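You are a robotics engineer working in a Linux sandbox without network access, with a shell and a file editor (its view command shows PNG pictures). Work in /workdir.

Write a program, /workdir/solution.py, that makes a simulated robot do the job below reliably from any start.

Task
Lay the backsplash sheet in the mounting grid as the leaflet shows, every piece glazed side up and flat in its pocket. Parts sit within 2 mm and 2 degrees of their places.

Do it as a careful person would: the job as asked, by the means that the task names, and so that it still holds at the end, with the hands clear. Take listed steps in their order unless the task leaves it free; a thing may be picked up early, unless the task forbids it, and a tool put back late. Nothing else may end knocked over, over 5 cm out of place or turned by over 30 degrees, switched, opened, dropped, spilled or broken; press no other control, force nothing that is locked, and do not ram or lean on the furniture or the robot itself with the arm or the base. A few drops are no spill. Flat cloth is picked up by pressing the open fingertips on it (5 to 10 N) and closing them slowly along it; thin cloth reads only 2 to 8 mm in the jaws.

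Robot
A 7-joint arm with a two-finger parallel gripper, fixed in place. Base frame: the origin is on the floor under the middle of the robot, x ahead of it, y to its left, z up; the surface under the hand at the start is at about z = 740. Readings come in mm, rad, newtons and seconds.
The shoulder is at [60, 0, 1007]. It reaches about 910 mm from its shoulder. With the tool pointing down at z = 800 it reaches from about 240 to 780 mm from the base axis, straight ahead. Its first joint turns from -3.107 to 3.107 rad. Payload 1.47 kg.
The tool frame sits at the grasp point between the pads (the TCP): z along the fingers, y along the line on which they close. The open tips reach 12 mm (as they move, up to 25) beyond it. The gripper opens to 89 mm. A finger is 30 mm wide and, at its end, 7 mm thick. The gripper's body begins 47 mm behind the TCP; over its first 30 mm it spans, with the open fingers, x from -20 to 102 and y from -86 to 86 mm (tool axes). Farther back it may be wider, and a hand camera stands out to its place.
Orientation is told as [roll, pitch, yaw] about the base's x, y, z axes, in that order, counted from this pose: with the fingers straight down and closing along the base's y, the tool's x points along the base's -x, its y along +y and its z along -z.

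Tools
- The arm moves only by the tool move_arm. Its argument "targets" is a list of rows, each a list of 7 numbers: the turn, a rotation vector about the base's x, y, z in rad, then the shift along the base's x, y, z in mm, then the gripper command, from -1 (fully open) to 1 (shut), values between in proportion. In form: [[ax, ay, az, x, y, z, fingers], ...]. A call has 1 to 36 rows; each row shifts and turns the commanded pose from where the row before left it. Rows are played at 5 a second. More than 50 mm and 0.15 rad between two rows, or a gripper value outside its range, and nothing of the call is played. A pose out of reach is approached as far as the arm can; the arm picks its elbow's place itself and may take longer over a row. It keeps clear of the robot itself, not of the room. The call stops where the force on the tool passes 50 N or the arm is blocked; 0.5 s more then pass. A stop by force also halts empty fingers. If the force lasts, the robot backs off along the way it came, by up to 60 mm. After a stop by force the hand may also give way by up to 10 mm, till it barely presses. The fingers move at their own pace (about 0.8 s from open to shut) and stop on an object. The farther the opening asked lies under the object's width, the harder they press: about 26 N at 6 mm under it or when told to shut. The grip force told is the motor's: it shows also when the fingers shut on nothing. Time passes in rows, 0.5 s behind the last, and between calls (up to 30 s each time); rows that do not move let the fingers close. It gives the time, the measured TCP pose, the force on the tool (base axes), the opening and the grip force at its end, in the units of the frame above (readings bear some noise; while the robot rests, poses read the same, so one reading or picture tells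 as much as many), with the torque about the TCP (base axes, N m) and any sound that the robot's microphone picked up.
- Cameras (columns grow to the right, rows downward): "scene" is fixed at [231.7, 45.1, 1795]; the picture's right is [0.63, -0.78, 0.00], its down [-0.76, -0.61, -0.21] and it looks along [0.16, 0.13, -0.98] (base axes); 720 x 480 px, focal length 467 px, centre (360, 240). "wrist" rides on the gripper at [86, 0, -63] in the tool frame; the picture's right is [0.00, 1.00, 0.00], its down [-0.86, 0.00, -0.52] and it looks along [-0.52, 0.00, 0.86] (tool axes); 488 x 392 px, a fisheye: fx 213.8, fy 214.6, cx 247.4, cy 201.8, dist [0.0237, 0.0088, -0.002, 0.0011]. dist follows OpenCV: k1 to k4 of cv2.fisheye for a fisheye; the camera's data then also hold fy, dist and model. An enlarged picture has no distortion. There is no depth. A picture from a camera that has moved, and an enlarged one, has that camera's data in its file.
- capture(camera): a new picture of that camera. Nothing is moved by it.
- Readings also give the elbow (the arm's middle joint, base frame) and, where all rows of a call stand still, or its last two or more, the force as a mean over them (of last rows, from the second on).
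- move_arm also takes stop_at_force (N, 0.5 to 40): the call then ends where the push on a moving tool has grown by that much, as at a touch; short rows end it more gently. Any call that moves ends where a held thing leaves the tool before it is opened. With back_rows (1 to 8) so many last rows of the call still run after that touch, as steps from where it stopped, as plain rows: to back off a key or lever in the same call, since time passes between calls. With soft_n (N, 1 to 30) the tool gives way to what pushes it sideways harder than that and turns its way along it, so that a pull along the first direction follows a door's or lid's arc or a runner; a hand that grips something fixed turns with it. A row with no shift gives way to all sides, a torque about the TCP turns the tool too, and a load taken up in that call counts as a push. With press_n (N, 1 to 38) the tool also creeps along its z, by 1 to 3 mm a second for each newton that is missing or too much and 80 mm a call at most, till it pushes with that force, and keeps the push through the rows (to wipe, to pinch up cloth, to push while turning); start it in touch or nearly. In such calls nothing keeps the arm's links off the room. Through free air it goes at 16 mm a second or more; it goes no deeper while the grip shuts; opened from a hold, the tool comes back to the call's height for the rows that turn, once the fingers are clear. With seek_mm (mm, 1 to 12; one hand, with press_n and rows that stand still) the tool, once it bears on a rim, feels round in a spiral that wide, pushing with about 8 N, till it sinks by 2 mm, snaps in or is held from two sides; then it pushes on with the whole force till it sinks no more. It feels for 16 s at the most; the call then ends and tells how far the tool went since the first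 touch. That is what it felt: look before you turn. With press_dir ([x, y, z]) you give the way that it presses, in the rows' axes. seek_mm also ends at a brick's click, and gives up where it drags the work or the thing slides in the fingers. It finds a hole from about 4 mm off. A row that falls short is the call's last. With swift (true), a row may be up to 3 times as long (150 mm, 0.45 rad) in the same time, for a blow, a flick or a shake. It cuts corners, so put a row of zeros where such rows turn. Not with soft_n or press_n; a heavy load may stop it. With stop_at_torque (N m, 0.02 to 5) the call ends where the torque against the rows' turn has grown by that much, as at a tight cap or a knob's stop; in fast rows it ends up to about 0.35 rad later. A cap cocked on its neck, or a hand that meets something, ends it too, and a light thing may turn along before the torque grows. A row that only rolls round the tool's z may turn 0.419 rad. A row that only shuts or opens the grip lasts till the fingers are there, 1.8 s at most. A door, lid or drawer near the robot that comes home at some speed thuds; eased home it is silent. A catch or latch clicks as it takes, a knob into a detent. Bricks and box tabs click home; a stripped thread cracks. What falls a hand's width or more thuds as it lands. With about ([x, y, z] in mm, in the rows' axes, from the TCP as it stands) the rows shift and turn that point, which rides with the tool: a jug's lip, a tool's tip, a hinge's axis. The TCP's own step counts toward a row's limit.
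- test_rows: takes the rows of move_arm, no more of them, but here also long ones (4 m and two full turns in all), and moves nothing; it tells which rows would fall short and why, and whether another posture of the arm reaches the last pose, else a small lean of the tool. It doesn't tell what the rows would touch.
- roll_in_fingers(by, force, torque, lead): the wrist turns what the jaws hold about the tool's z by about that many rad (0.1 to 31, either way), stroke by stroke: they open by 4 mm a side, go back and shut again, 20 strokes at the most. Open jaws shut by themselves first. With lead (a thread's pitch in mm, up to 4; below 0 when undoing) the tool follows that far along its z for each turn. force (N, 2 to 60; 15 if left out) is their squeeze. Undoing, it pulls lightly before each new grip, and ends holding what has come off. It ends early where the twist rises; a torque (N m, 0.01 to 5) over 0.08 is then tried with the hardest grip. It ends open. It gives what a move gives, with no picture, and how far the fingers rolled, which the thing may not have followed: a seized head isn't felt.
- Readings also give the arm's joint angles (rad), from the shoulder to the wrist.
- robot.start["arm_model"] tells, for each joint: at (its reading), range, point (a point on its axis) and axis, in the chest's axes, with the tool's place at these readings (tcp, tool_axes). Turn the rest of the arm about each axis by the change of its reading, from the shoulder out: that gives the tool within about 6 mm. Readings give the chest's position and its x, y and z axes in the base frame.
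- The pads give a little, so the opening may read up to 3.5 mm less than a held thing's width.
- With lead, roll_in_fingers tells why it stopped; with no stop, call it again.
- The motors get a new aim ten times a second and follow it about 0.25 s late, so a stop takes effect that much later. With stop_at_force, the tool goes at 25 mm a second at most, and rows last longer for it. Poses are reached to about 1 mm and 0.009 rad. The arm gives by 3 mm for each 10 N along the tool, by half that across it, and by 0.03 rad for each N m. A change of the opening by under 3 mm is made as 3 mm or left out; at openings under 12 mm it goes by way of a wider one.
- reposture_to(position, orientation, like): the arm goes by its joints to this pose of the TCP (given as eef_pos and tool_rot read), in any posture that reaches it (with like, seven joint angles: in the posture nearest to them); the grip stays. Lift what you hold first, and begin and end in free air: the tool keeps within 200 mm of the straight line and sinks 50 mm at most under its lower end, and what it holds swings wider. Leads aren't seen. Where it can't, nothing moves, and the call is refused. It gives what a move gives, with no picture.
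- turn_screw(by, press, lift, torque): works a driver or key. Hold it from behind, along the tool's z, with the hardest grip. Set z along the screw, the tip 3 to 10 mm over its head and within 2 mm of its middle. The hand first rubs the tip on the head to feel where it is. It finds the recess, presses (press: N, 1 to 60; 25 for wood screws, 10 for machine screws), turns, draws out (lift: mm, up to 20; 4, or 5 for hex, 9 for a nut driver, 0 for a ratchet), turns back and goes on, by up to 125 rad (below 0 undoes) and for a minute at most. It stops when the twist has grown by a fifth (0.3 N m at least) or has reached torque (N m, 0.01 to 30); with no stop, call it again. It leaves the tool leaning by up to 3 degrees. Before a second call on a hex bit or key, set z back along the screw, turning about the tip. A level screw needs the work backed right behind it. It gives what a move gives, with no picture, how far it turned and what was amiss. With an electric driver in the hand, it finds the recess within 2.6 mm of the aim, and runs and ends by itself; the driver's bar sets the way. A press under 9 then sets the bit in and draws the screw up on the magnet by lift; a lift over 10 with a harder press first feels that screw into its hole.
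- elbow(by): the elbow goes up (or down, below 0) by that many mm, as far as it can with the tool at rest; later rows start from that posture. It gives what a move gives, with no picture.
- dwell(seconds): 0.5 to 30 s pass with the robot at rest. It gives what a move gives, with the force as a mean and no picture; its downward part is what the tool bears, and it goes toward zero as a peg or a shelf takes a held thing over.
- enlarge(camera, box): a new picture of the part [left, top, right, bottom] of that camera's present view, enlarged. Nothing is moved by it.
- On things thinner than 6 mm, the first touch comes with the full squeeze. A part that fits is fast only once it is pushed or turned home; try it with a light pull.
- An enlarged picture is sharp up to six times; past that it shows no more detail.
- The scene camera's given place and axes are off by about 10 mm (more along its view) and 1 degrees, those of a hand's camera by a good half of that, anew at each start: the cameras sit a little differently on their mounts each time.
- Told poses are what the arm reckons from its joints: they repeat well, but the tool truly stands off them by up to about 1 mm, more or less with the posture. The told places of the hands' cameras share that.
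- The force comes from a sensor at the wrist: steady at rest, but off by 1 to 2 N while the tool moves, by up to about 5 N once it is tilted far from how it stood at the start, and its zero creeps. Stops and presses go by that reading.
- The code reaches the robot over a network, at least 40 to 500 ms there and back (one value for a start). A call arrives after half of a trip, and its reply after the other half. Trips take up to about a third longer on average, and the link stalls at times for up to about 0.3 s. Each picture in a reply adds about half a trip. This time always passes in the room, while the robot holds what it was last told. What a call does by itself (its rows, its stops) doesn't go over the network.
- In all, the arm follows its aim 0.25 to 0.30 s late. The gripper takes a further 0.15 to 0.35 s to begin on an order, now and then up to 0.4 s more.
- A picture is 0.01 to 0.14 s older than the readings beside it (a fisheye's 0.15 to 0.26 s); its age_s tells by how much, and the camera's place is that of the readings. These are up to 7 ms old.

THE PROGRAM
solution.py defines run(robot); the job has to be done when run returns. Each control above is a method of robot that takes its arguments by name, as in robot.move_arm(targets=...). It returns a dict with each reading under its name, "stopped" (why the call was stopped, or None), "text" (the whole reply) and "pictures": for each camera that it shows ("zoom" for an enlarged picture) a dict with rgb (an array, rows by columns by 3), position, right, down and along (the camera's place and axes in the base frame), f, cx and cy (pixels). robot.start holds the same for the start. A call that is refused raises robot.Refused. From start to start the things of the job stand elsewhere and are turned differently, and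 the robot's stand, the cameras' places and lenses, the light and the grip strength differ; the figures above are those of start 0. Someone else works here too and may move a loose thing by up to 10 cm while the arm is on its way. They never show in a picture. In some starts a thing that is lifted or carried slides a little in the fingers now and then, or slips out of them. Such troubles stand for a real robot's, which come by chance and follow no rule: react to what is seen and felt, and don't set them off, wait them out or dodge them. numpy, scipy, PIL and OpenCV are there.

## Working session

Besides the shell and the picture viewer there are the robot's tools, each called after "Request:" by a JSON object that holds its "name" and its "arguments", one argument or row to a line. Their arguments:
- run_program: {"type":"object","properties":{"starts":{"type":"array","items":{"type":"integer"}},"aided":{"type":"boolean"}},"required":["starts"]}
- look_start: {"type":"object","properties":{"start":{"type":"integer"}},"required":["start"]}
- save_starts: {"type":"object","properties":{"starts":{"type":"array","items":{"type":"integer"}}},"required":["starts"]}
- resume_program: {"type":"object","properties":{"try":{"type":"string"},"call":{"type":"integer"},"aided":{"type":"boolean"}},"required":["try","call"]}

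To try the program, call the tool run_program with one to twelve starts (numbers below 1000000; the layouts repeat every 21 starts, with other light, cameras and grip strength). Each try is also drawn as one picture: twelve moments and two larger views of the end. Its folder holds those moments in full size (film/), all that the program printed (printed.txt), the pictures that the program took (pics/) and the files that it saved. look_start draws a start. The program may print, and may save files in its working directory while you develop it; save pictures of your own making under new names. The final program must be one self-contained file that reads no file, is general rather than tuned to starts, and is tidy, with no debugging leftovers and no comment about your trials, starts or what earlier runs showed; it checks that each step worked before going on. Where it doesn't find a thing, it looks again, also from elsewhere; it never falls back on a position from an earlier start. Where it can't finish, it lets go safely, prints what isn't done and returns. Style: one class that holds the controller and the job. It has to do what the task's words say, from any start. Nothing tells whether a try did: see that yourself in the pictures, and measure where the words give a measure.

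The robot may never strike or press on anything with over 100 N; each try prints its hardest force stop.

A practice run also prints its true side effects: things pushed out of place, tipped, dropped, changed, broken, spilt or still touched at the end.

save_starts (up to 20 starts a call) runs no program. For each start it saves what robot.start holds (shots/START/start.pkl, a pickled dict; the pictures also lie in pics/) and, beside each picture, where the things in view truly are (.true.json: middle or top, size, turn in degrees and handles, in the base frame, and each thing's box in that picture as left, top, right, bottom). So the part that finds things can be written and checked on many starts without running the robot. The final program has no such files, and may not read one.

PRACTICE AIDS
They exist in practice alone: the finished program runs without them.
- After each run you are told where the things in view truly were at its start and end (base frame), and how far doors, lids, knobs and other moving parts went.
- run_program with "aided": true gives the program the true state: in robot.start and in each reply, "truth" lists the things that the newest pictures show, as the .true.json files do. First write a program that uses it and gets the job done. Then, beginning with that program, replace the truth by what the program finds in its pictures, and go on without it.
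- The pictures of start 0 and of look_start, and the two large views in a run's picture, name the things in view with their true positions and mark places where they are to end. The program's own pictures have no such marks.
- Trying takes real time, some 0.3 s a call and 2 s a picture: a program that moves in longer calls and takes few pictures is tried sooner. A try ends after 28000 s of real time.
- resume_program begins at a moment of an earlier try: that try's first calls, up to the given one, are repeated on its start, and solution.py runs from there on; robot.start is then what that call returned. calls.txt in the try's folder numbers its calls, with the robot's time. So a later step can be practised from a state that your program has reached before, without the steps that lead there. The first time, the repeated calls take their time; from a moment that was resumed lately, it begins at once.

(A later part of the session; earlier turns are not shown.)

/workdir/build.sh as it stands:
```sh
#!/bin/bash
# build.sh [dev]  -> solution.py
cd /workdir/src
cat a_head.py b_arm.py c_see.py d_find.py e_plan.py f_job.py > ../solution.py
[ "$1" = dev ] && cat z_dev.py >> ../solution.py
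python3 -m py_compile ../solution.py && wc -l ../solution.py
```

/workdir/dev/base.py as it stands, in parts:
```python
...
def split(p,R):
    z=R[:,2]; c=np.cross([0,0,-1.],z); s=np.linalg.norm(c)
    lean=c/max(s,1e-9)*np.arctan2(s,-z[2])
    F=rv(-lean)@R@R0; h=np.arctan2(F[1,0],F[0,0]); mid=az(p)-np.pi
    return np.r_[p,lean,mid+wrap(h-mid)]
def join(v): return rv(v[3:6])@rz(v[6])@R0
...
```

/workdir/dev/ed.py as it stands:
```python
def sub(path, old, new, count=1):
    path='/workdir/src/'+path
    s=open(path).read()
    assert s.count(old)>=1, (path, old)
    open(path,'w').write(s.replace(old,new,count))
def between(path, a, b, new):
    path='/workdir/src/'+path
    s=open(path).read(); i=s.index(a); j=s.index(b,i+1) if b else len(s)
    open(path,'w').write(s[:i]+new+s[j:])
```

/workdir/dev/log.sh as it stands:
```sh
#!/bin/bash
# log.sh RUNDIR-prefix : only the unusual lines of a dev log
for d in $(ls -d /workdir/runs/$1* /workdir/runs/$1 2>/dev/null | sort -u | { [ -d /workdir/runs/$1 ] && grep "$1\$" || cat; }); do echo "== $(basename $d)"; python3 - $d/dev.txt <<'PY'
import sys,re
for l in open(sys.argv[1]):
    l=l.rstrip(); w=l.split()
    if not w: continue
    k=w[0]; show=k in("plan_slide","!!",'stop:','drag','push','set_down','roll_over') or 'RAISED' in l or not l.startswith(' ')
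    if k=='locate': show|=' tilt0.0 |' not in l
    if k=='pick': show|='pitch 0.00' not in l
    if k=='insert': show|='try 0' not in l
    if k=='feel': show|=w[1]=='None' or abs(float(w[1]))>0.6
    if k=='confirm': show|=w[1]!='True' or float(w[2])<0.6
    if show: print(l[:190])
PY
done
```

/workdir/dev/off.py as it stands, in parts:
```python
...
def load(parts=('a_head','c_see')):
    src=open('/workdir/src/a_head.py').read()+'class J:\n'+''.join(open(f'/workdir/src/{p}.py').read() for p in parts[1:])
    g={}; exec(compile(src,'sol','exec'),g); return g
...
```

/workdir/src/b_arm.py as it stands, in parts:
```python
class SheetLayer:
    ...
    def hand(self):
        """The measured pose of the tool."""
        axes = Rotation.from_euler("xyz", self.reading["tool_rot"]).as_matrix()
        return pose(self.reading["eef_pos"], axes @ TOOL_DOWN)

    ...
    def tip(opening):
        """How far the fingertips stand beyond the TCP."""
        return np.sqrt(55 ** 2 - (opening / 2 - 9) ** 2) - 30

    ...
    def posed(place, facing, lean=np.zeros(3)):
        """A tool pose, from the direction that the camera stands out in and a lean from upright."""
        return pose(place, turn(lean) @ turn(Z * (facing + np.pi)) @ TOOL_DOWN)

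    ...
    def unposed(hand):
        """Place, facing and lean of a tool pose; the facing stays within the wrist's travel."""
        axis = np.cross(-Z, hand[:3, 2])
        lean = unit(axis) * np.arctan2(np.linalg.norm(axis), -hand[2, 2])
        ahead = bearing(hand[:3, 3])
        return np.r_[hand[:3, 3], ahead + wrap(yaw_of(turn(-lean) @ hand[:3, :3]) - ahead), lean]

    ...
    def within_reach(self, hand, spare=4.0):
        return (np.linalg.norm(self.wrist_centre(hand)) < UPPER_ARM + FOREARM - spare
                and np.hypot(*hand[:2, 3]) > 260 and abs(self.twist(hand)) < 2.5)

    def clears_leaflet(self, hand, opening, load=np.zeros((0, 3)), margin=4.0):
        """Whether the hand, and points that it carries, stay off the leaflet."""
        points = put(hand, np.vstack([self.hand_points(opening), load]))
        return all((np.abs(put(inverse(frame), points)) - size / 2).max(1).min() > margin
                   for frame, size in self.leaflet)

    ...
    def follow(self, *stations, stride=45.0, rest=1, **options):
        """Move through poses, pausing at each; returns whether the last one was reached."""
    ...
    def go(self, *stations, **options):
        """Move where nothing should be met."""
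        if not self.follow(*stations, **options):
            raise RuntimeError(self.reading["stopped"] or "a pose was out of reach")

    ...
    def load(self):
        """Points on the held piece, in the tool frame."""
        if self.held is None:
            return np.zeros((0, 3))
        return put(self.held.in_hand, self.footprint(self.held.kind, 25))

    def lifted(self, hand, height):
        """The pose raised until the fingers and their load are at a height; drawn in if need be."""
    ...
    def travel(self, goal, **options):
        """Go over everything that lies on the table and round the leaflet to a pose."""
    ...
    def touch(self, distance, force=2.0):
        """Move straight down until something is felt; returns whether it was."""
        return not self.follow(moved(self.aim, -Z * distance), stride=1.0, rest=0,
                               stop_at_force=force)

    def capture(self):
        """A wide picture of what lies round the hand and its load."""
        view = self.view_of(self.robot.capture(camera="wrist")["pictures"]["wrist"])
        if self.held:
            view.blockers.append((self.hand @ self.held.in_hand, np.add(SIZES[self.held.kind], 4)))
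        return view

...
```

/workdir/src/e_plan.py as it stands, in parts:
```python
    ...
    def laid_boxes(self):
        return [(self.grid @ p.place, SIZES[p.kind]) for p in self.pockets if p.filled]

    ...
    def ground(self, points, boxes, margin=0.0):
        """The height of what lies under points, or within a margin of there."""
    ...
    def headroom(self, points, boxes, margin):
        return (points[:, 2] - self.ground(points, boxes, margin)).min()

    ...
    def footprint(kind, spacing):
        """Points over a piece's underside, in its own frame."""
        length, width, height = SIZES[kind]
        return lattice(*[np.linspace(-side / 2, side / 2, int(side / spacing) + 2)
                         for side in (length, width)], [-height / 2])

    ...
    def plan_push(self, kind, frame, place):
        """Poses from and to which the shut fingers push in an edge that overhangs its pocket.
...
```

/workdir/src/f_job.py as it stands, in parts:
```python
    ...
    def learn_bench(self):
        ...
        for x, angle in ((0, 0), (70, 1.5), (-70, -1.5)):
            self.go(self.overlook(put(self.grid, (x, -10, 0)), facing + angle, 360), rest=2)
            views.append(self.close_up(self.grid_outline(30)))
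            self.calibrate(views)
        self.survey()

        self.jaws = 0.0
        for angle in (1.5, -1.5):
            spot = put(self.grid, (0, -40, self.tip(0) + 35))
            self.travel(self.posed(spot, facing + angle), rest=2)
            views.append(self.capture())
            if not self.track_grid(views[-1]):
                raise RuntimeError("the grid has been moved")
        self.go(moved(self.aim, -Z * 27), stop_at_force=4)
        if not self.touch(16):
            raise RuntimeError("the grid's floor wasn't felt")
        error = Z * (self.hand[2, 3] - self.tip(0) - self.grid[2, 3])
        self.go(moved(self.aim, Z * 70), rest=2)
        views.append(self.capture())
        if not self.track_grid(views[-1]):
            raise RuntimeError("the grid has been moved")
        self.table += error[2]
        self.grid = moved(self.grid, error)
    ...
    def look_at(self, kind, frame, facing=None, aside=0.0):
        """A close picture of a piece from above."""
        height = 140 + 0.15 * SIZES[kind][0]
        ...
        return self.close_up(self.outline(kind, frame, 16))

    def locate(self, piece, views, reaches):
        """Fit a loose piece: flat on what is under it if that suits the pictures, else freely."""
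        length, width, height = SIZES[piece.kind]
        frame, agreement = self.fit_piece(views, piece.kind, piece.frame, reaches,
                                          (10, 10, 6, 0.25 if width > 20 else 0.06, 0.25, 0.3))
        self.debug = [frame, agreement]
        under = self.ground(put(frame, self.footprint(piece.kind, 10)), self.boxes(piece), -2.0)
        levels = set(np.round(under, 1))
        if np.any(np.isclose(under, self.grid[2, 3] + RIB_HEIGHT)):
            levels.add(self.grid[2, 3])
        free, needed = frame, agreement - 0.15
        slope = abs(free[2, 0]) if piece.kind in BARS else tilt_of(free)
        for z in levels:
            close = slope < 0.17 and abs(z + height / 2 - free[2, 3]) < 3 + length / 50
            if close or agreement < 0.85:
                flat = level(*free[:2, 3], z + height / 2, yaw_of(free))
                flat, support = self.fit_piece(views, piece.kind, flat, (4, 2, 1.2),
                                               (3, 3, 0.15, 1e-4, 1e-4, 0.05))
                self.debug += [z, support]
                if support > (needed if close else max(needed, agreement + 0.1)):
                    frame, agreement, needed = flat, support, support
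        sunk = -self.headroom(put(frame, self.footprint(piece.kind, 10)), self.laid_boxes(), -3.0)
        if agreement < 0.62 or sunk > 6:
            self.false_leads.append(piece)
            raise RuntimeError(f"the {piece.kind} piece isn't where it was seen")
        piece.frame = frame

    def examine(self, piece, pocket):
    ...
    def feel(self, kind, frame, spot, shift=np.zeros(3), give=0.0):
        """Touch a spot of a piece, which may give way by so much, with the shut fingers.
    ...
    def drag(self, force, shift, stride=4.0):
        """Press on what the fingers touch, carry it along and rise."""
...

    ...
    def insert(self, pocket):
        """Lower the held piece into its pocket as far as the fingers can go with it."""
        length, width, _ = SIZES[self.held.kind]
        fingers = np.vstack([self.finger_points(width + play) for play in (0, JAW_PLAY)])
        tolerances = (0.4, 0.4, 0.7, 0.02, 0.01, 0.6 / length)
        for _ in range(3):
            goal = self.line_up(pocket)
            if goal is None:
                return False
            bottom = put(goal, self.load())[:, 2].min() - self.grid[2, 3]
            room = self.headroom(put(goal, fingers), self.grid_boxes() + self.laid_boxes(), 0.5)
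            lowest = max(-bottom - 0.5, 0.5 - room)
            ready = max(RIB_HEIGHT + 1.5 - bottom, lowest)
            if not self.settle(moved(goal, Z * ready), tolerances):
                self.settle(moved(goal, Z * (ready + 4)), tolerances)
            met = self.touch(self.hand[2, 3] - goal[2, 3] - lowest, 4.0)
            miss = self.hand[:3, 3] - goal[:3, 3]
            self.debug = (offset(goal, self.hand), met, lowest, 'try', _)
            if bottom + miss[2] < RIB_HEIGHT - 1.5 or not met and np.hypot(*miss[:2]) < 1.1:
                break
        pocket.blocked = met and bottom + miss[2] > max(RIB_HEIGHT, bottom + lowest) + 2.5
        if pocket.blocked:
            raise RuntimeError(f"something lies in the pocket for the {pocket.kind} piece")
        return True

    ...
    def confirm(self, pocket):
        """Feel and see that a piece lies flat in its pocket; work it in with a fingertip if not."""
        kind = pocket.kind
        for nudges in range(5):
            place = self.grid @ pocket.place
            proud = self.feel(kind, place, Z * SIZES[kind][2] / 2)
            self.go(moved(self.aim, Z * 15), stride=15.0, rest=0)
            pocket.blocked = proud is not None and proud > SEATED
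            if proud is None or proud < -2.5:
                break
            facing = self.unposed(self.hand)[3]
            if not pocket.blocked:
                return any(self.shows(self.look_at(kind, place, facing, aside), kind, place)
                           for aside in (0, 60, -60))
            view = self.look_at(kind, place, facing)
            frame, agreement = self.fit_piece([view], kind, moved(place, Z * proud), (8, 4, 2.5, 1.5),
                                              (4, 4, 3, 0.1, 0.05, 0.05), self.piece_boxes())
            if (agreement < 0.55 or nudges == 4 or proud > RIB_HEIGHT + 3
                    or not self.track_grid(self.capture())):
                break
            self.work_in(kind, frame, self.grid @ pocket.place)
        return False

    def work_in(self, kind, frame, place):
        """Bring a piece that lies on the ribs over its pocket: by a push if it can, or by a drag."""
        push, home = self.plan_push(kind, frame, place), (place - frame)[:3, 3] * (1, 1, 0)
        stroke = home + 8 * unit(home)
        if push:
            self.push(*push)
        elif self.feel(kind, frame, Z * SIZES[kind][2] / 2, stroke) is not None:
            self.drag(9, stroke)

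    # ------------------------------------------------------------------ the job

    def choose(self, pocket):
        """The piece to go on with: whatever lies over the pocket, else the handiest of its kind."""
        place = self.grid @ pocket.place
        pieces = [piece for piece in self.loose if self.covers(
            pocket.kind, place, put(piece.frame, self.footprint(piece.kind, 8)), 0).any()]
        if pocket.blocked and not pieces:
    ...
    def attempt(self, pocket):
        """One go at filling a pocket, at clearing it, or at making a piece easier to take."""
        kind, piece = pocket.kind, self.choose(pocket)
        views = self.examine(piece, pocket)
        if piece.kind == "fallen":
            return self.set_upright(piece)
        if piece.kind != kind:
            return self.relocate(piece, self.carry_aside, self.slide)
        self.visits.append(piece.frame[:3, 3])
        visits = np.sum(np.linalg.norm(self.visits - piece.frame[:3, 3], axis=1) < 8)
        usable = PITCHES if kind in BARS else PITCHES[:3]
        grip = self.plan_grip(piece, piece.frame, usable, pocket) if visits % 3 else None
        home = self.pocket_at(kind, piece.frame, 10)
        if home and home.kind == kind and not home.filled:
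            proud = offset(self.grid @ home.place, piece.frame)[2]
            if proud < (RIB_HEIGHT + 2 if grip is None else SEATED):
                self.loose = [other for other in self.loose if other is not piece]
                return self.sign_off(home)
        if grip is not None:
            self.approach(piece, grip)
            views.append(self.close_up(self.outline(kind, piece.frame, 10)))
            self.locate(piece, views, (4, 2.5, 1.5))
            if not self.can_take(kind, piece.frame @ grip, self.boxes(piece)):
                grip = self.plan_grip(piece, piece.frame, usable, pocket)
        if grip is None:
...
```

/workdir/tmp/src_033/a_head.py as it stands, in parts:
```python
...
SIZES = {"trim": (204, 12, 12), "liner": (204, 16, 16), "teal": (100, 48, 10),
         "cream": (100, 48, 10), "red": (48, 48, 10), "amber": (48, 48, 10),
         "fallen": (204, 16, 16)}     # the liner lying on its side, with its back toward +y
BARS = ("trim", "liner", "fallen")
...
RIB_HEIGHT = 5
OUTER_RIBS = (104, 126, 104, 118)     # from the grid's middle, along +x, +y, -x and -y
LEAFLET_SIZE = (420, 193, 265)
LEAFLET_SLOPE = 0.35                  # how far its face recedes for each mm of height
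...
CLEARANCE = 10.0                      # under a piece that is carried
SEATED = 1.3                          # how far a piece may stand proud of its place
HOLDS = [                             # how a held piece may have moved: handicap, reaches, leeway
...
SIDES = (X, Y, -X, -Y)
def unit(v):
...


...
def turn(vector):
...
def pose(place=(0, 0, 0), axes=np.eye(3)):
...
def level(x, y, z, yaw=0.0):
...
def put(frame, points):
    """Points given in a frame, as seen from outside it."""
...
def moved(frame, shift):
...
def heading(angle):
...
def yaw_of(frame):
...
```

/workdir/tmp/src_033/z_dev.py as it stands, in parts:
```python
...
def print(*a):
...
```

```bash
cd /workdir && head -3 runs/035_start46/calls.txt | cut -c1-250; python3 - <<'EOF'
import pickle
d=pickle.load(open('runs/035_start46/log.pkl','rb'))
for i in (111,112,113,114): print(i,d['log'][i]['r']['time_s'])
d=pickle.load(open('runs/035_start42/log.pkl','rb'))
for i in (32,33,34,48,49): print(i,d['log'][i]['r']['time_s'])
EOF
awk '{print}' runs/035_start46/calls.txt | sed -n '395,440p' | cut -c1-140
```

```text
1 3.8 s reposture_to
2 4.1 s capture
3 7.6 s reposture_to
111 623.7
112 640.9
113 640.9
114 658.6
32 124.4
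33 137.6
34 137.6
48 232.5
49 260.1
395 658.6 s move_arm
396 658.9 s enlarge
397 659.4 s capture
398 661.5 s move_arm
399 662.9 s move_arm
400 665.6 s move_arm
401 667.1 s move_arm
402 668.8 s move_arm
403 670.3 s move_arm
404 671.6 s move_arm
405 673.1 s move_arm
406 674.3 s move_arm
407 676.4 s move_arm
408 676.7 s enlarge
409 677.2 s capture
410 679.3 s move_arm
411 680.7 s move_arm
412 683.3 s move_arm
413 684.7 s move_arm
414 686.4 s move_arm
415 687.8 s move_arm
416 689.1 s move_arm
417 690.7 s move_arm
418 691.7 s move_arm
419 693.8 s move_arm
420 694.1 s enlarge
421 694.6 s capture
422 696.7 s move_arm
423 698.1 s move_arm
424 700.8 s move_arm
425 702.2 s move_arm
426 703.9 s move_arm
427 705.3 s move_arm
428 706.5 s move_arm
429 708.2 s move_arm
430 709.5 s move_arm
431 711.6 s move_arm
432 711.9 s enlarge
433 714.1 s move_arm
434 716.6 s move_arm
435 717.0 s enlarge
436 719.8 s move_arm
437 720.2 s enlarge
438 723.0 s move_arm
439 723.3 s enlarge
440 728.5 s move_arm
```

```bash
cd /workdir && grep -n "640.9\|623.7" runs/035_start46/calls.txt; cat > tmp/s.py <<'EOF'
j.jaws = 0.0
pk = j.pockets[10]; place = j.grid @ pk.place
def state(tag):
    v = j.look_at('amber', place, j.unposed(j.hand)[3])
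    r = robot.capture(camera="wrist")
    for t in r['truth']:
        if 'amber' in str(t.get('name')) or 'grid' in str(t.get('name')): print(tag, t)
state('a')
print(j.grid, place)
EOF
python3 dev/exp.py 035_start46 'range(10)' tmp/s.py
```

```text
371:371 623.7 s move_arm
383:383 640.9 s move_arm
1722 ../solution.py
```

Request:
{"name": "resume_program", "arguments": {
  "try": "035_start46",
  "call": 385,
  "aided": true
}}

```text
start 46: the program ran to its end; ended at 644 s after 3 calls; force stops 0; side effects: none; picture: runs/036_start46/film.png
truly, at the start (base frame, mm): tile mounting grid middle [446.0, 407.0, 748.0], turned -42.0 degrees; herringbone tile middle [249.0, 497.0, 757.0], turned 43.0 degrees; herringbone tile middle [217.0, 587.0, 757.0], turned -147.0 degrees; herringbone tile middle [130.0, 523.0, 754.0], turned -34.0 degrees; herringbone tile middle [164.0, 659.0, 757.0], turned 63.0 degrees; herringbone tile middle [537.0, 198.0, 757.0], turned 49.0 degrees; herringbone tile middle [597.0, 146.0, 757.0], turned 49.0 degrees; accent tile middle [338.0, 677.0, 757.0], turned 104.0 degrees; accent tile middle [649.0, 351.0, 753.0], turned -31.0 degrees; accent tile middle [691.0, 280.0, 757.0], turned 123.0 degrees; accent tile middle [289.0, 745.0, 755.0], turned -82.0 degrees; pencil liner middle [678.0, 143.0, 760.0], turned 49.0 degrees; brass edge trim middle [713.0, 113.0, 758.0], turned 49.0 degrees; trim board middle [634.0, 181.0, 746.0], turned -41.0 degrees
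truly, at the end (base frame, mm): tile mounting grid middle [446.0, 407.0, 748.0], turned -42.0 degrees; herringbone tile middle [493.0, 381.0, 757.0], turned -42.0 degrees; herringbone tile middle [378.0, 449.0, 757.0], turned -132.0 degrees; herringbone tile middle [346.0, 374.0, 757.0], turned -42.0 degrees; herringbone tile middle [460.0, 306.0, 757.0], turned 48.0 degrees; herringbone tile middle [419.0, 377.0, 757.0], turned -42.0 degrees; herringbone tile middle [452.0, 453.0, 757.0], turned 48.0 degrees; accent tile middle [548.0, 404.0, 760.0], turned 48.0 degrees; accent tile middle [431.0, 507.0, 757.0], turned -43.0 degrees; accent tile middle [508.0, 437.0, 757.0], turned 138.0 degrees; accent tile middle [289.0, 745.0, 755.0], turned -82.0 degrees; pencil liner middle [513.0, 481.0, 760.0], turned -42.0 degrees; brass edge trim middle [525.0, 495.0, 758.0], turned -42.0 degrees; trim board middle [634.0, 181.0, 746.0], turned -41.0 degrees; backsplash leaflet middle [741.0, 561.0, 873.0], turned -58.0 degrees; tile board middle [242.0, 601.0, 746.0], turned -47.0 degrees
a {'name': 'tile mounting grid', 'centre': [446.0, 407.0, 748.0], 'size': [232.0, 276.0, 17.0], 'yaw': -42.0, 'tilt': 0, 'foot_top_z': [740.0, 757.0]}
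[[  0.74   0.68  -0.   449.68]
 [ -0.68   0.74  -0.   408.63]
 [ -0.     0.     1.   754.74]
 [  0.     0.     0.     1.  ]] [[  0.74   0.68  -0.   550.42]
 [ -0.68   0.74  -0.   402.99]
 [ -0.     0.     1.   759.74]
 [  0.     0.     0.     1.  ]]
```

```bash
cd /workdir && cat > dev/feels.py <<'EOF'
import glob,sys,re
for d in sorted(sum([glob.glob(f'runs/{p}_*') for p in sys.argv[1:]],[])):
    try: L=[l.strip() for l in open(d+'/dev.txt')]
    except: continue
    t=[l.split()[1] for l in L if l.startswith('learn_bench') and 'RAISED' not in l]; last=None; out=[]
    for l in L:
        if l.startswith('feel') and 'RAISED' not in l: last=l.split()[1]
        if l.startswith('confirm True'): out.append('%5.1f'%float(last))
    print(d[5:].ljust(12),t[-1:],''.join(out))
EOF
python3 dev/feels.py 029 030 031 032 033 034 035; sed -n 1,14p runs/035_start46/dev.txt | cut -c1-150
```

```text
029_start2   []  -0.4
030_start10  ['740.04']  -0.1  0.1  0.0  0.0  0.0  0.1 -0.1 -0.2 -0.1
030_start11  ['739.84']   0.2  0.4  0.1  0.1  0.2  0.2  0.2  0.2  0.1  0.1  0.3  0.1
030_start4   ['740.34']   0.0  0.1  0.2  0.2  0.0  0.0  0.2  0.1  0.1  0.1  0.4  0.3
030_start5   ['739.84']  -0.3 -0.2 -0.2 -0.3 -0.1 -0.2 -0.4 -0.2 -0.3 -0.1 -0.1 -0.1
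030_start6   ['739.74']  -0.1  0.2  0.2  0.2  0.1  0.1  0.3  0.2 -0.1  0.1 -0.0  0.3
030_start8   ['740.24']  -0.1  0.1  0.0 -0.1  0.0 -0.1 -0.2 -0.1  0.1 -0.1 -0.1  0.1
031_start10  [] 
032_start10  []  -0.1
033_start10  ['739.94']  -0.1  0.1  0.3  0.0  0.2  0.1  0.1  0.3  0.1  0.1 -0.1  0.2
033_start13  ['739.84']   0.3  0.1  0.3  0.0  0.2  0.3  0.3  0.4  0.2  0.1  0.2  0.2
033_start14  ['740.24']   0.5  0.3  0.4  0.3  0.3  0.3  0.4  0.5  0.5  0.5  0.5  0.4
033_start15  ['739.84']   0.0 -0.1  0.0  0.2  0.0 -0.1  0.0  0.1 -0.2  0.0  0.0  0.0
033_start17  ['740.34']  -0.1  0.2
033_start8   ['740.34']  -0.1 -0.3 -0.1 -0.4 -0.2  0.0 -0.3
034_start17  ['740.44']  -0.3 -0.3 -0.3 -0.4 -0.3 -0.3 -0.3 -0.4 -0.4 -0.3 -0.4 -0.2
034_start22  ['739.84']   0.1  0.0  0.2  0.1  0.2 -0.0  0.1  0.1  0.1  0.2  0.1 -0.1
034_start29  ['739.64']  -0.2  0.1 -0.1  0.2  0.1  0.1  0.0  0.0 -0.0  0.1  0.0  0.2
034_start38  ['740.34']  -0.8 -0.9 -0.5 -0.6 -0.6 -0.5 -0.4 -0.3 -0.7 -0.5 -0.6 -0.4
034_start40  ['739.74']   0.0  0.0  0.2  0.0  0.1  0.1  0.0 -0.1  0.2  0.3  0.0  0.2
034_start8   ['740.04']   0.0  0.3  0.2  0.0  0.1  0.0 -0.1  0.1  0.2  0.2  0.2  0.0
035_start42  ['739.84']   0.0  0.0  0.0  0.3 -0.1 -0.1 -0.1  0.1  0.1  0.0  0.1 -0.1
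035_start44  ['740.34']   0.1  0.2  0.0  0.1 -0.1  0.1 -0.1  0.0 -0.1 -0.1  0.1  0.0
035_start45  ['740.14']  -0.1 -0.1 -0.1 -0.2 -0.1  0.1 -0.1 -0.1  0.0 -0.3 -0.1  0.0
035_start46  ['742.74']   1.2  1.2  0.6  0.3 -0.1  0.2  0.6  0.2  0.9  0.9  0.8 -0.1
035_start47  ['740.04']   0.1  0.0  0.0  0.0  0.1 -0.0  0.0 -0.1  0.2  0.2  0.3 -0.1
035_start48  ['739.94']   0.0  0.2  0.0 -0.1  0.1  0.3  0.0  0.2  0.1  0.1  0.1  0.1
035_start49  ['739.94']   0.2  0.3  0.5 -0.1  0.3  0.3  0.4  0.3  0.2  0.2  0.5  0.0
035_start51  ['740.34']   0.5  0.2  0.1  0.1  0.0  0.2  0.1  0.2  0.3  0.2  0.2  0.1
035_start53  ['739.94']   0.1 -0.1 -0.1  0.1 -0.2  0.0  0.0 -0.1 -0.1 -0.1 -0.2 -0.0
035_start54  ['740.24'] 
   spot_grid [447.6 395.1 752. ] yaw-42.0 tilt0.0 0.70 #1
   spot_grid [453.  406.1 752. ] yaw-42.0 tilt0.0 0.97 #2
   cal [450.8  405.27 752.  ] yaw-41.4 tilt0.0 1.00 [ 0.07  0.21 -2.48 -0.23 -0.07 -0.02]
   cal [448.8  407.49 752.  ] yaw-41.4 tilt0.0 1.00 [-1.39  2.5  -1.65  0.16 -0.28 -0.09]
   cal [448.28 408.17 752.  ] yaw-42.0 tilt0.0 0.93 [-2.34  1.28 -2.55  0.06 -0.49  0.53]
   track_grid [-0.14  0.48  0.    0.    0.   -0.03] 1.00 #8
   find_pieces trim* trim 0.65 liner 0.74 0.21 0.21 0.20 teal 0.90 0.89 0.43 cream 0.98 0.95 0.92 red 0.95 0.78 0.13 0.13 amber 0.91 0.80 #8
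   track_grid [-0.83  0.79  0.   -0.    0.    0.33] 0.98 #9
   track_grid [ 0.46 -1.75  0.    0.    0.   -0.41] 0.91 #10
   track_grid [-0.43  0.06  0.    0.    0.    0.08] 1.00 #11
   cal [448.34 408.56 754.74] yaw-42.6 tilt0.0 0.98 [-2.36  2.74 -4.44  0.21 -0.73  1.04]
   learn_bench 742.74 #11
   locate trim [716.02 113.15 760.74] yaw48.9 tilt0.0 | free [717.16 114.68 757.28] yaw48.9 tilt3.3 1.00 754.70 1.00 #12
   locate trim [715.99 113.23 760.75] yaw48.9 tilt0.0 | free [715.85 113.1  761.11] yaw48.9 tilt0.5 0.99 754.70 1.00 #14
```

```bash
cd /workdir && cat > tmp/s.py <<'EOF'
j.jaws = 0.0
pk = j.pockets[10]; place = j.grid @ pk.place
def state(tag):
    j.go(j.lifted(j.aim, j.table + 70))
    r = robot.capture(camera="wrist")
    print(tag, [(t['centre'], t['yaw'], t.get('tilt')) for t in r['truth'] if 'accent' in t['name'] and abs(t['centre'][0]-548)<10])
gy = j.grid[:3,1]; gx = j.grid[:3,0]
def trial(tag, hand, force, way, steps=4, step=2.5):
    j.travel(moved(hand, Z*20))
    j.follow(moved(hand, Z*8), stop_at_force=4, rest=0); j.touch(14)
    p = dict(press_n=force, press_dir=[0,0,-1], stop_at_force=force+14)
    j.follow(j.aim, rest=2, **p); out=[]
    for i in range(steps):
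        j.follow(moved(j.aim, way*step), stride=4.0, **p)
        f=np.array(j.reading['force']); out.append('(%.1f %.1f z%.1f)'%(f@way, f[2], j.hand[2,3]))
    print(tag, ' '.join(out)); state(tag)
state('start')
fy = yaw_of(j.grid)+np.pi/2
top = put(place, (0,0,8))
trial('shut along', j.posed(top + Z*j.tip(0), fy), 9, -gy)
trial('shut across', j.posed(top + Z*j.tip(0), fy+np.pi/2), 9, -gy)
trial('shut along lean', j.posed(top + Z*(j.tip(0)+2), fy, gx*0.2), 9, -gy)
j.jaws = 30.0
trial('pad edge', j.posed(top + Z*j.tip(30) - gy*15 , fy+np.pi/2, gx*0.0), 9, -gy)
EOF
python3 dev/exp.py 035_start46 'range(10)' tmp/s.py
```

```text
1722 ../solution.py
```

Request:
{"name": "resume_program", "arguments": {
  "try": "035_start46",
  "call": 385,
  "aided": true
}}

```text
start 46: the program ran to its end; ended at 705 s after 42 calls; force stops 0; side effects: none; picture: runs/037_start46/film.png
truly, at the start (base frame, mm): tile mounting grid middle [446.0, 407.0, 748.0], turned -42.0 degrees; herringbone tile middle [249.0, 497.0, 757.0], turned 43.0 degrees; herringbone tile middle [217.0, 587.0, 757.0], turned -147.0 degrees; herringbone tile middle [130.0, 523.0, 754.0], turned -34.0 degrees; herringbone tile middle [164.0, 659.0, 757.0], turned 63.0 degrees; herringbone tile middle [537.0, 198.0, 757.0], turned 49.0 degrees; herringbone tile middle [597.0, 146.0, 757.0], turned 49.0 degrees; accent tile middle [338.0, 677.0, 757.0], turned 104.0 degrees; accent tile middle [649.0, 351.0, 753.0], turned -31.0 degrees; accent tile middle [691.0, 280.0, 757.0], turned 123.0 degrees; accent tile middle [289.0, 745.0, 755.0], turned -82.0 degrees; pencil liner middle [678.0, 143.0, 760.0], turned 49.0 degrees; brass edge trim middle [713.0, 113.0, 758.0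], turned 49.0 degrees; trim board middle [634.0, 181.0, 746.0], turned -41.0 degrees
truly, at the end (base frame, mm): tile mounting grid middle [446.0, 407.0, 748.0], turned -42.0 degrees; herringbone tile middle [493.0, 381.0, 757.0], turned -42.0 degrees; herringbone tile middle [378.0, 449.0, 757.0], turned -132.0 degrees; herringbone tile middle [346.0, 374.0, 757.0], turned -42.0 degrees; herringbone tile middle [460.0, 306.0, 757.0], turned 48.0 degrees; herringbone tile middle [419.0, 377.0, 757.0], turned -42.0 degrees; herringbone tile middle [452.0, 452.0, 757.0], turned 48.0 degrees; accent tile middle [547.0, 402.0, 757.0], turned 48.0 degrees; accent tile middle [431.0, 507.0, 757.0], turned -43.0 degrees; accent tile middle [508.0, 437.0, 757.0], turned 138.0 degrees; accent tile middle [289.0, 745.0, 755.0], turned -82.0 degrees; pencil liner middle [513.0, 481.0, 760.0], turned -42.0 degrees; brass edge trim middle [525.0, 495.0, 758.0], turned -42.0 degrees; trim board middle [634.0, 181.0, 746.0], turned -41.0 degrees; backsplash leaflet middle [741.0, 561.0, 873.0], turned -58.0 degrees; tile board middle [242.0, 601.0, 746.0], turned -47.0 degrees
start [([548.0, 404.0, 760.0], 48.0, 6)]
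shut along (-2.0 6.0 z793.9) (-3.1 7.5 z793.4) (-2.6 5.2 z789.8) (-3.7 6.7 z789.9)
shut along [([547.0, 402.0, 757.0], 48.0, 0)]
shut across (-0.8 7.3 z789.6) (-4.4 6.9 z789.7) (-4.9 8.0 z789.7) (-5.6 8.5 z789.8)
shut across [([547.0, 402.0, 757.0], 48.0, 0)]
shut along lean (-0.7 6.9 z792.5) (-4.9 7.3 z792.5) (-5.2 7.8 z792.4) (-5.3 8.4 z792.2)
shut along lean [([547.0, 402.0, 757.0], 48.0, 0)]
pad edge (-1.1 7.2 z790.2) (-3.0 6.8 z790.1) (-4.5 7.4 z790.0) (-5.0 8.6 z789.8)
pad edge [([547.0, 402.0, 757.0], 48.0, 0)]
```

```bash
cd /workdir && python3 - <<'EOF'
s=open('tmp/s.py').read()
s=s[:s.index("trial('shut along'")]+'''
trial('shut roll+', j.posed(top + Z*j.tip(0), fy, gy*0.025), 9, -gy)
trial('shut roll-', j.posed(top + Z*j.tip(0), fy, -gy*0.025), 9, -gy)
j.jaws = 52.0
h = j.posed(put(place,(0,18+26,9+j.tip(52))) , fy+np.pi/2)
print(j.clears_leaflet(h,52), j.within_reach(h))
trial('pad edge', h, 7, -gy)
'''
open('tmp/s.py','w').write(s)
EOF
python3 dev/exp.py 035_start46 'range(10)' tmp/s.py
```

```text
1722 ../solution.py
```

Request:
{"name": "resume_program", "arguments": {
  "try": "035_start46",
  "call": 385,
  "aided": true
}}

```text
start 46: the program ran to its end; ended at 688 s after 32 calls; force stops 0; side effects: none; picture: runs/038_start46/film.png
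truly, at the start (base frame, mm): tile mounting grid middle [446.0, 407.0, 748.0], turned -42.0 degrees; herringbone tile middle [249.0, 497.0, 757.0], turned 43.0 degrees; herringbone tile middle [217.0, 587.0, 757.0], turned -147.0 degrees; herringbone tile middle [130.0, 523.0, 754.0], turned -34.0 degrees; herringbone tile middle [164.0, 659.0, 757.0], turned 63.0 degrees; herringbone tile middle [537.0, 198.0, 757.0], turned 49.0 degrees; herringbone tile middle [597.0, 146.0, 757.0], turned 49.0 degrees; accent tile middle [338.0, 677.0, 757.0], turned 104.0 degrees; accent tile middle [649.0, 351.0, 753.0], turned -31.0 degrees; accent tile middle [691.0, 280.0, 757.0], turned 123.0 degrees; accent tile middle [289.0, 745.0, 755.0], turned -82.0 degrees; pencil liner middle [678.0, 143.0, 760.0], turned 49.0 degrees; brass edge trim middle [713.0, 113.0, 758.0], turned 49.0 degrees; trim board middle [634.0, 181.0, 746.0], turned -41.0 degrees
truly, at the end (base frame, mm): tile mounting grid middle [446.0, 407.0, 748.0], turned -42.0 degrees; herringbone tile middle [493.0, 381.0, 757.0], turned -42.0 degrees; herringbone tile middle [378.0, 449.0, 757.0], turned -132.0 degrees; herringbone tile middle [346.0, 374.0, 757.0], turned -42.0 degrees; herringbone tile middle [460.0, 306.0, 757.0], turned 48.0 degrees; herringbone tile middle [419.0, 377.0, 757.0], turned -42.0 degrees; herringbone tile middle [452.0, 452.0, 757.0], turned 48.0 degrees; accent tile middle [546.0, 402.0, 757.0], turned 48.0 degrees; accent tile middle [431.0, 507.0, 757.0], turned -43.0 degrees; accent tile middle [508.0, 437.0, 757.0], turned 138.0 degrees; accent tile middle [289.0, 745.0, 755.0], turned -82.0 degrees; pencil liner middle [513.0, 481.0, 760.0], turned -42.0 degrees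; brass edge trim middle [525.0, 495.0, 758.0], turned -42.0 degrees; backsplash leaflet middle [741.0, 561.0, 873.0], turned -58.0 degrees; trim board middle [634.0, 181.0, 746.0], turned -41.0 degrees; tile board middle [242.0, 601.0, 746.0], turned -47.0 degrees
start [([548.0, 404.0, 760.0], 48.0, 6)]
shut roll+ (-2.5 6.5 z794.1) (-3.2 7.9 z793.5) (-0.3 5.7 z789.9) (-4.2 6.1 z789.9)
shut roll+ [([546.0, 402.0, 757.0], 48.0, 0)]
shut roll- (-3.7 5.7 z789.9) (-4.6 7.3 z789.8) (-5.3 8.1 z789.9) (-5.2 9.6 z789.9)
shut roll- [([546.0, 402.0, 757.0], 48.0, 0)]
True True
pad edge (-0.0 5.6 z787.5) (0.5 5.7 z786.6) (0.6 6.4 z785.9) (-3.9 4.9 z785.7)
pad edge [([546.0, 402.0, 757.0], 48.0, 0)]
```

```bash
cd /workdir && python3 - <<'EOF'
s=open('tmp/s.py').read()
s=s[:s.index("trial('shut roll+'")]+'''
def real(tag, hand, way):
    j.travel(moved(hand, Z*20))
    j.follow(moved(hand, Z*8), stop_at_force=4, rest=0); j.touch(14)
    j.drag(9, way*10.5); state(tag)
w = heading(fy+np.pi+0.17)
trial('downhill steps', j.posed(top + Z*j.tip(0) + 15*w, fy+0.17), 9, w)
real('downhill real', j.posed(top + Z*j.tip(0) + 15*w, fy+0.17), w)
real('centred real', j.posed(top + Z*j.tip(0), fy+0.17), w)
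'''
open('tmp/s.py','w').write(s)
EOF
python3 dev/exp.py 035_start46 'range(10)' tmp/s.py
```

```text
1722 ../solution.py
```

Request:
{"name": "resume_program", "arguments": {
  "try": "035_start46",
  "call": 385,
  "aided": true
}}

```text
start 46: the program ran to its end; ended at 681 s after 28 calls; force stops 0; side effects: none; picture: runs/039_start46/film.png
truly, at the start (base frame, mm): tile mounting grid middle [446.0, 407.0, 748.0], turned -42.0 degrees; herringbone tile middle [249.0, 497.0, 757.0], turned 43.0 degrees; herringbone tile middle [217.0, 587.0, 757.0], turned -147.0 degrees; herringbone tile middle [130.0, 523.0, 754.0], turned -34.0 degrees; herringbone tile middle [164.0, 659.0, 757.0], turned 63.0 degrees; herringbone tile middle [537.0, 198.0, 757.0], turned 49.0 degrees; herringbone tile middle [597.0, 146.0, 757.0], turned 49.0 degrees; accent tile middle [338.0, 677.0, 757.0], turned 104.0 degrees; accent tile middle [649.0, 351.0, 753.0], turned -31.0 degrees; accent tile middle [691.0, 280.0, 757.0], turned 123.0 degrees; accent tile middle [289.0, 745.0, 755.0], turned -82.0 degrees; pencil liner middle [678.0, 143.0, 760.0], turned 49.0 degrees; brass edge trim middle [713.0, 113.0, 758.0], turned 49.0 degrees; trim board middle [634.0, 181.0, 746.0], turned -41.0 degrees
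truly, at the end (base frame, mm): tile mounting grid middle [446.0, 407.0, 748.0], turned -42.0 degrees; herringbone tile middle [493.0, 381.0, 757.0], turned -42.0 degrees; herringbone tile middle [378.0, 449.0, 757.0], turned -132.0 degrees; herringbone tile middle [346.0, 374.0, 757.0], turned -42.0 degrees; herringbone tile middle [460.0, 306.0, 757.0], turned 48.0 degrees; herringbone tile middle [419.0, 377.0, 757.0], turned -42.0 degrees; herringbone tile middle [452.0, 453.0, 757.0], turned 48.0 degrees; accent tile middle [547.0, 402.0, 757.0], turned 48.0 degrees; accent tile middle [431.0, 507.0, 757.0], turned -43.0 degrees; accent tile middle [508.0, 437.0, 757.0], turned 138.0 degrees; accent tile middle [289.0, 745.0, 755.0], turned -82.0 degrees; pencil liner middle [513.0, 481.0, 760.0], turned -42.0 degrees; brass edge trim middle [525.0, 495.0, 758.0], turned -42.0 degrees; trim board middle [634.0, 181.0, 746.0], turned -41.0 degrees; backsplash leaflet middle [741.0, 561.0, 873.0], turned -58.0 degrees; tile board middle [242.0, 601.0, 746.0], turned -47.0 degrees
start [([548.0, 404.0, 760.0], 48.0, 6)]
downhill steps (-1.8 6.4 z792.2) (-3.6 7.4 z791.6) (-4.2 8.8 z791.7) (-4.2 8.7 z791.5)
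downhill steps [([549.0, 405.0, 760.0], 48.0, 6)]
downhill real [([549.0, 405.0, 760.0], 48.0, 6)]
centred real [([547.0, 402.0, 757.0], 48.0, 0)]
```

```bash
cd /workdir && cp -r src tmp/src_035 && python3 - <<'EOF'
import sys; sys.path.insert(0,'dev')
from ed import sub, between
F='src/f_job.py'
sub(F,'''        sunk = -self.headroom(put(frame, self.footprint(piece.kind, 10)), self.laid_boxes(), -3.0)
        if agreement < 0.62 or sunk > 6:
            self.false_leads.append(piece)
            raise RuntimeError(f"the {piece.kind} piece isn't where it was seen")
        piece.frame = frame
''','''        underside = put(frame, self.footprint(piece.kind, 10))
        laid = self.ground(underside, self.laid_boxes(), -3.0)
        if agreement < 0.62 or np.any((laid > self.table) & (laid > underside[:, 2] + 6)):
            self.false_leads.append(piece)
            raise RuntimeError(f"the {piece.kind} piece isn't where it was seen")
        if piece.kind in BARS:                      # the jaws will undo any roll
            frame = frame @ pose(axes=turn(-X * np.arctan2(frame[2, 1], frame[2, 2])))
        piece.frame = frame
''')
sub(F,"lowest = max(-bottom - 0.5, 0.5 - room)","lowest = max(-bottom - 8, 0.5 - room)")
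sub(F,'''        self.go(moved(self.aim, -Z * 27), stop_at_force=4)
''','''        self.go(moved(self.aim, -Z * 27), stop_at_force=4)
''')
between(F,"    def work_in(","    # ------------------------------------------------------------------ the job",'''    def work_in(self, kind, frame, place):
        """Bring a piece that lies on the ribs over its pocket.

        It is pushed if there is room for that, else dragged by the part that the rib holds up.
        """
        push = self.plan_push(kind, frame, place)
        if push:
            return self.push(*push)
        flat, home = level(*frame[:3, 3], yaw_of(frame)), (place - frame)[:3, 3] * (1, 1, 0)
        raised = min(SIDES, key=lambda side: home @ flat[:3, :3] @ side)
        spot = raised * np.maximum(np.divide(SIZES[kind], 2) - 24, 0) + Z * SIZES[kind][2] / 2
        stroke = home + 8 * unit(home)
        if self.feel(kind, flat, spot, stroke) is not None:
            self.drag(9, stroke)

''')
sub(F,'''        for nudges in range(5):
''','''        for nudges_left in range(2 if kind in BARS else 4, -1, -1):
''')
sub(F,"agreement < 0.55 or nudges == 4 or","agreement < 0.55 or not nudges_left or")
sub(F,'''        kind, piece = pocket.kind, self.choose(pocket)
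''','''        kind, felt_proud, piece = pocket.kind, pocket.blocked, self.choose(pocket)
''')
sub(F,'''            if proud < (RIB_HEIGHT + 2 if grip is None else SEATED):
''','''            if proud < RIB_HEIGHT + 2 if grip is None else proud < SEATED and not felt_proud:
''')
sub(F,"spot = put(self.grid, (0, -40, self.tip(0) + 35))","spot = put(self.grid, (*FLOOR_SPOT, self.tip(0) + 35))")
sub('src/a_head.py',"SEATED = 1.3 ","SEATED = 1.4 ")
sub('src/a_head.py',"LEAFLET_SIZE =","FLOOR_SPOT = (30, 12)                 # an open spot of pocket floor near the grid's middle\nLEAFLET_SIZE =")
EOF
sed -n '/def work_in/,/def choose/p' src/f_job.py; dev/log.sh 035_start53 | sed 's/| free.*\(#[0-9]*\)/\1/' | cut -c1-150;  dev/log.sh 035_start47 | sed 's/| free.*\(#[0-9]*\)/\1/' | cut -c1-150
```

```text
    def work_in(self, kind, frame, place):
        """Bring a piece that lies on the ribs over its pocket: by a push if it can, or by a drag."""
        push, home = self.plan_push(kind, frame, place), (place - frame)[:3, 3] * (1, 1, 0)
        stroke = home + 8 * unit(home)
        if push:
            self.push(*push)
        elif self.feel(kind, frame, Z * SIZES[kind][2] / 2, stroke) is not None:
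            self.drag(9, stroke)

    # ------------------------------------------------------------------ the job

    def choose(self, pocket):
== 035_start53
   pick RAISED the cream piece has slipped out [107.6 551.  786. ] #59
!! Looking again: the cream piece has slipped out
   insert [-0.1  -0.27 -4.2  -0.31 -0.03 -0.19] False 4.42 try 1 #71
   locate red [641.37 303.75 754.13] yaw56.6 tilt22.9 #80
   locate red [641.13 303.59 754.25] yaw56.9 tilt21.2 #82
   plan_slide [-15.     6.36   5.  ] [617.19 301.99 756.94] yaw56.9 tilt0.0 #82
   feel -1.75 #82
   drag [-23.95  -1.59   0.  ] #82
   feel 3.90 #88
   drag [-7.83 -6.24 -0.  ] #90
   feel 3.40 #90
   drag [-6.53 -8.68 -0.  ] #92
   feel 3.51 #92
   feel -0.74 #94
   drag [-7.62 -9.61 -0.  ] #94
   feel 3.50 #94
   drag [ -7.31 -10.04  -0.  ] #96
   feel 3.70 #96
   confirm False None #97
!! Looking again: the red piece didn't go into its pocket
   locate red [357.46 494.32 760.22] yaw45.5 tilt6.9 #104
   pick [ 6.4 -0.  24.7] pitch 4.01 open 48.00 27.10 [-4.4  -0.19 25.99] #105
   insert RAISED the red piece has slipped out [361.6 495.1 789. ] #108
!! Looking again: the red piece has slipped out
   locate red [592.47 352.59 753.55] yaw56.7 tilt22.0 #116
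   locate red [592.43 352.57 753.1 ] yaw56.4 tilt21.0 #118
   locate red [592.38 352.5  753.1 ] yaw56.4 tilt20.2 #119
   pick [-6.4  0.  20.7] pitch 4.01 open 48.00 27.50 [ 4.85 -0.6  21.61] #120
!! The sheet is laid.
== 035_start47
   locate RAISED the teal piece isn't where it was seen [482.83 134.62 756.52] yaw45.8 tilt1.3 0.00 752.00 0.00 #38
!! Looking again: the teal piece isn't where it was seen
   plan_slide [8.08 6.   5.  ] [530.84 165.05 757.04] yaw46.8 tilt0.0 #42
   drag [ 1.83 15.89  0.  ] #42
   insert RAISED the teal piece has slipped out [462.6 214.5 794.6] #45
!! Looking again: the teal piece has slipped out
   locate RAISED the teal piece isn't where it was seen [427.97 286.93 759.41] yaw131.3 tilt2.7 0.91 752.04 0.97 757.00 0.75 #49
!! Looking again: the teal piece isn't where it was seen
   locate teal [ 17.2  534.69 755.69] yaw103.6 tilt9.5 #60
   locate teal [ 17.23 534.82 755.87] yaw103.7 tilt9.9 #62
   locate teal [ 17.23 534.82 755.68] yaw103.8 tilt9.9 #63
   insert RAISED the cream piece has slipped out [473.2 212.  803.3] #78
!! Looking again: the cream piece has slipped out
   locate red [597.71 275.41 754.86] yaw162.0 tilt20.4 #96
   locate red [597.85 275.37 755.48] yaw162.0 tilt21.0 #98
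   locate red [597.83 275.33 755.18] yaw162.0 tilt20.2 #99
   insert RAISED the red piece has slipped out [562.  305.3 810.9] #100
!! Looking again: the red piece has slipped out
   locate red [592.5  279.11 756.27] yaw157.4 tilt21.3 #104
   locate red [592.57 279.4  756.04] yaw157.4 tilt22.1 #106
   locate red [592.66 279.33 755.68] yaw157.4 tilt21.4 #107
   locate red [666.75 210.25 755.14] yaw119.9 tilt22.7 #113
   locate red [666.9  210.21 755.45] yaw120.0 tilt22.7 #115
   plan_slide [-3.12 15.    5.  ] [683.24 227.79 745.04] yaw121.2 tilt0.0 #115
   feel -3.82 #115
   drag [16.34 17.58 -0.  ] #115
   insert RAISED the red piece has slipped out [450.7 340.6 804.2] #118
!! Looking again: the red piece has slipped out
   locate red [449.77 342.29 763.92] yaw130.0 tilt17.2 #122
   locate red [448.93 342.67 760.8 ] yaw130.3 tilt5.4 #124
   pick RAISED the jaws missed the red piece [448.4 343.2 786.4] #125
!! Looking again: the jaws missed the red piece
   locate amber [210.29 680.51 754.12] yaw108.5 tilt14.9 #140
   locate amber [210.14 680.52 754.15] yaw108.5 tilt15.4 #142
   plan_slide [-7.74 15.    5.  ] [190.57 666.61 757.04] yaw108.5 tilt0.0 #142
   drag [-19.56 -13.9    0.  ] #142
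   locate amber [192.17 669.12 759.43] yaw108.2 tilt2.9 #144
   insert RAISED the amber piece has slipped out [349.8 427.2 803. ] #145
!! Looking again: the amber piece has slipped out
   locate amber [329.01 463.72 753.34] yaw144.7 tilt16.4 #149
   locate amber [328.99 463.64 754.  ] yaw144.5 tilt16.8 #151
   locate amber [328.85 463.55 754.11] yaw144.4 tilt16.3 #152
!! The sheet is laid.Traceback (most recent call last):
  File "<stdin>", line 4, in <module>
  File "/workdir/dev/ed.py", line 3, in sub
    s=open(path).read()
      ~~~~^^^^^^
FileNotFoundError: [Errno 2] No such file or directory: '/workdir/src/src/f_job.py'
```

```bash
cd /workdir && python3 - <<'EOF'
import sys; sys.path.insert(0,'dev')
from ed import sub, between
F='f_job.py'
sub(F,'''        sunk = -self.headroom(put(frame, self.footprint(piece.kind, 10)), self.laid_boxes(), -3.0)
        if agreement < 0.62 or sunk > 6:
            self.false_leads.append(piece)
            raise RuntimeError(f"the {piece.kind} piece isn't where it was seen")
        piece.frame = frame
''','''        underside = put(frame, self.footprint(piece.kind, 10))
        laid = self.ground(underside, self.laid_boxes(), -3.0)
        if agreement < 0.62 or np.any((laid > self.table) & (laid > underside[:, 2] + 6)):
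            self.false_leads.append(piece)
            raise RuntimeError(f"the {piece.kind} piece isn't where it was seen")
        if piece.kind in BARS:                      # the jaws will undo any roll
            frame = frame @ pose(axes=turn(-X * np.arctan2(frame[2, 1], frame[2, 2])))
        piece.frame = frame
''')
sub(F,"lowest = max(-bottom - 0.5, 0.5 - room)","lowest = max(-bottom - 8, 0.5 - room)")
between(F,"    def work_in(","    # ------------------------------------------------------------------ the job",'''    def work_in(self, kind, frame, place):
        """Bring a piece that lies on the ribs over its pocket.

        It is pushed if there is room for that, else dragged by the part that the rib holds up.
        """
        push = self.plan_push(kind, frame, place)
        if push:
            self.push(*push)
            return
        flat, home = level(*frame[:3, 3], yaw_of(frame)), (place - frame)[:3, 3] * (1, 1, 0)
        raised = min(SIDES, key=lambda side: home @ flat[:3, :3] @ side)
        spot = raised * np.maximum(np.divide(SIZES[kind], 2) - 24, 0) + Z * SIZES[kind][2] / 2
        stroke = home + 8 * unit(home)
        if self.feel(kind, flat, spot, stroke) is not None:
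            self.drag(9, stroke)

''')
sub(F,'''        for nudges in range(5):
''','''        for nudges_left in range(2 if kind in BARS else 4, -1, -1):
''')
sub(F,"agreement < 0.55 or nudges == 4 or","agreement < 0.55 or not nudges_left or")
sub(F,'''        kind, piece = pocket.kind, self.choose(pocket)
''','''        kind, felt_proud, piece = pocket.kind, pocket.blocked, self.choose(pocket)
''')
sub(F,'''            if proud < (RIB_HEIGHT + 2 if grip is None else SEATED):
''','''            if proud < RIB_HEIGHT + 2 if grip is None else proud < SEATED and not felt_proud:
''')
sub(F,"spot = put(self.grid, (0, -40, self.tip(0) + 35))","spot = put(self.grid, (*FLOOR_SPOT, self.tip(0) + 35))")
sub('a_head.py',"SEATED = 1.3 ","SEATED = 1.4 ")
sub('a_head.py',"LEAFLET_SIZE =","FLOOR_SPOT = (30, 12)                 # an open spot of pocket floor near the grid's middle\nLEAFLET_SIZE =")
EOF
sed -n '/def work_in/,/def choose/p' src/f_job.py | tail -8; sed -n '/#45/,/#56/p' runs/035_start47/dev.txt | cut -c1-170; python3 dev/show.py 035_start47 3 420 47r 49 53
```

```text
        spot = raised * np.maximum(np.divide(SIZES[kind], 2) - 24, 0) + Z * SIZES[kind][2] / 2
        stroke = home + 8 * unit(home)
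        if self.feel(kind, flat, spot, stroke) is not None:
            self.drag(9, stroke)

    # ------------------------------------------------------------------ the job

    def choose(self, pocket):
   check_hold [-1.42  0.06  0.06] 0.81 in hand [-1.27 -0.62 20.18] #45
   pick [ 0.    0.   19.92] pitch 0.00 open 48.00 27.50 [-1.27 -0.62 20.18] #45
   insert RAISED the teal piece has slipped out [462.6 214.5 794.6] #45
!! Looking again: the teal piece has slipped out
   track_grid [-0.18  0.28  0.   -0.    0.   -0.02] 1.00 #48
   find_pieces trim* teal 0.91 0.38 0.25 0.24 cream 0.96 0.93 0.92 0.06 red 0.76 0.70 amber 0.94 0.83 #48
   locate RAISED the teal piece isn't where it was seen [427.97 286.93 759.41] yaw131.3 tilt2.7 0.91 752.04 0.97 757.00 0.75 #49
!! Looking again: the teal piece isn't where it was seen
   track_grid [ 0.45  0.02 -0.   -0.    0.    0.03] 1.00 #52
   find_pieces trim* teal 0.95 0.89 0.20 0.18 cream 0.97 0.94 0.92 0.28 red 0.81 0.79 0.15 0.15 amber 0.92 0.84 #52
   locate teal [502.26 184.71 757.  ] yaw60.9 tilt0.0 | free [502.19 184.58 757.23] yaw60.9 tilt0.9 1.00 752.00 1.00 #53
   locate teal [502.07 184.73 757.06] yaw61.0 tilt0.0 | free [502.09 184.78 757.23] yaw61.0 tilt0.2 1.00 752.00 1.00 #54
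   settle True  [ 0.07 -0.01  0.38  0.11 -0.   -0.08]
   check_hold [-0.07 -0.   -0.  ] 0.93 in hand [-0.1  -0.84 19.84] #55
   pick [ 0.    0.   19.92] pitch 0.00 open 48.00 27.80 [-0.1  -0.84 19.84] #55
   track_grid [-0.31  0.46 -0.    0.    0.   -0.01] 0.88 #56
```

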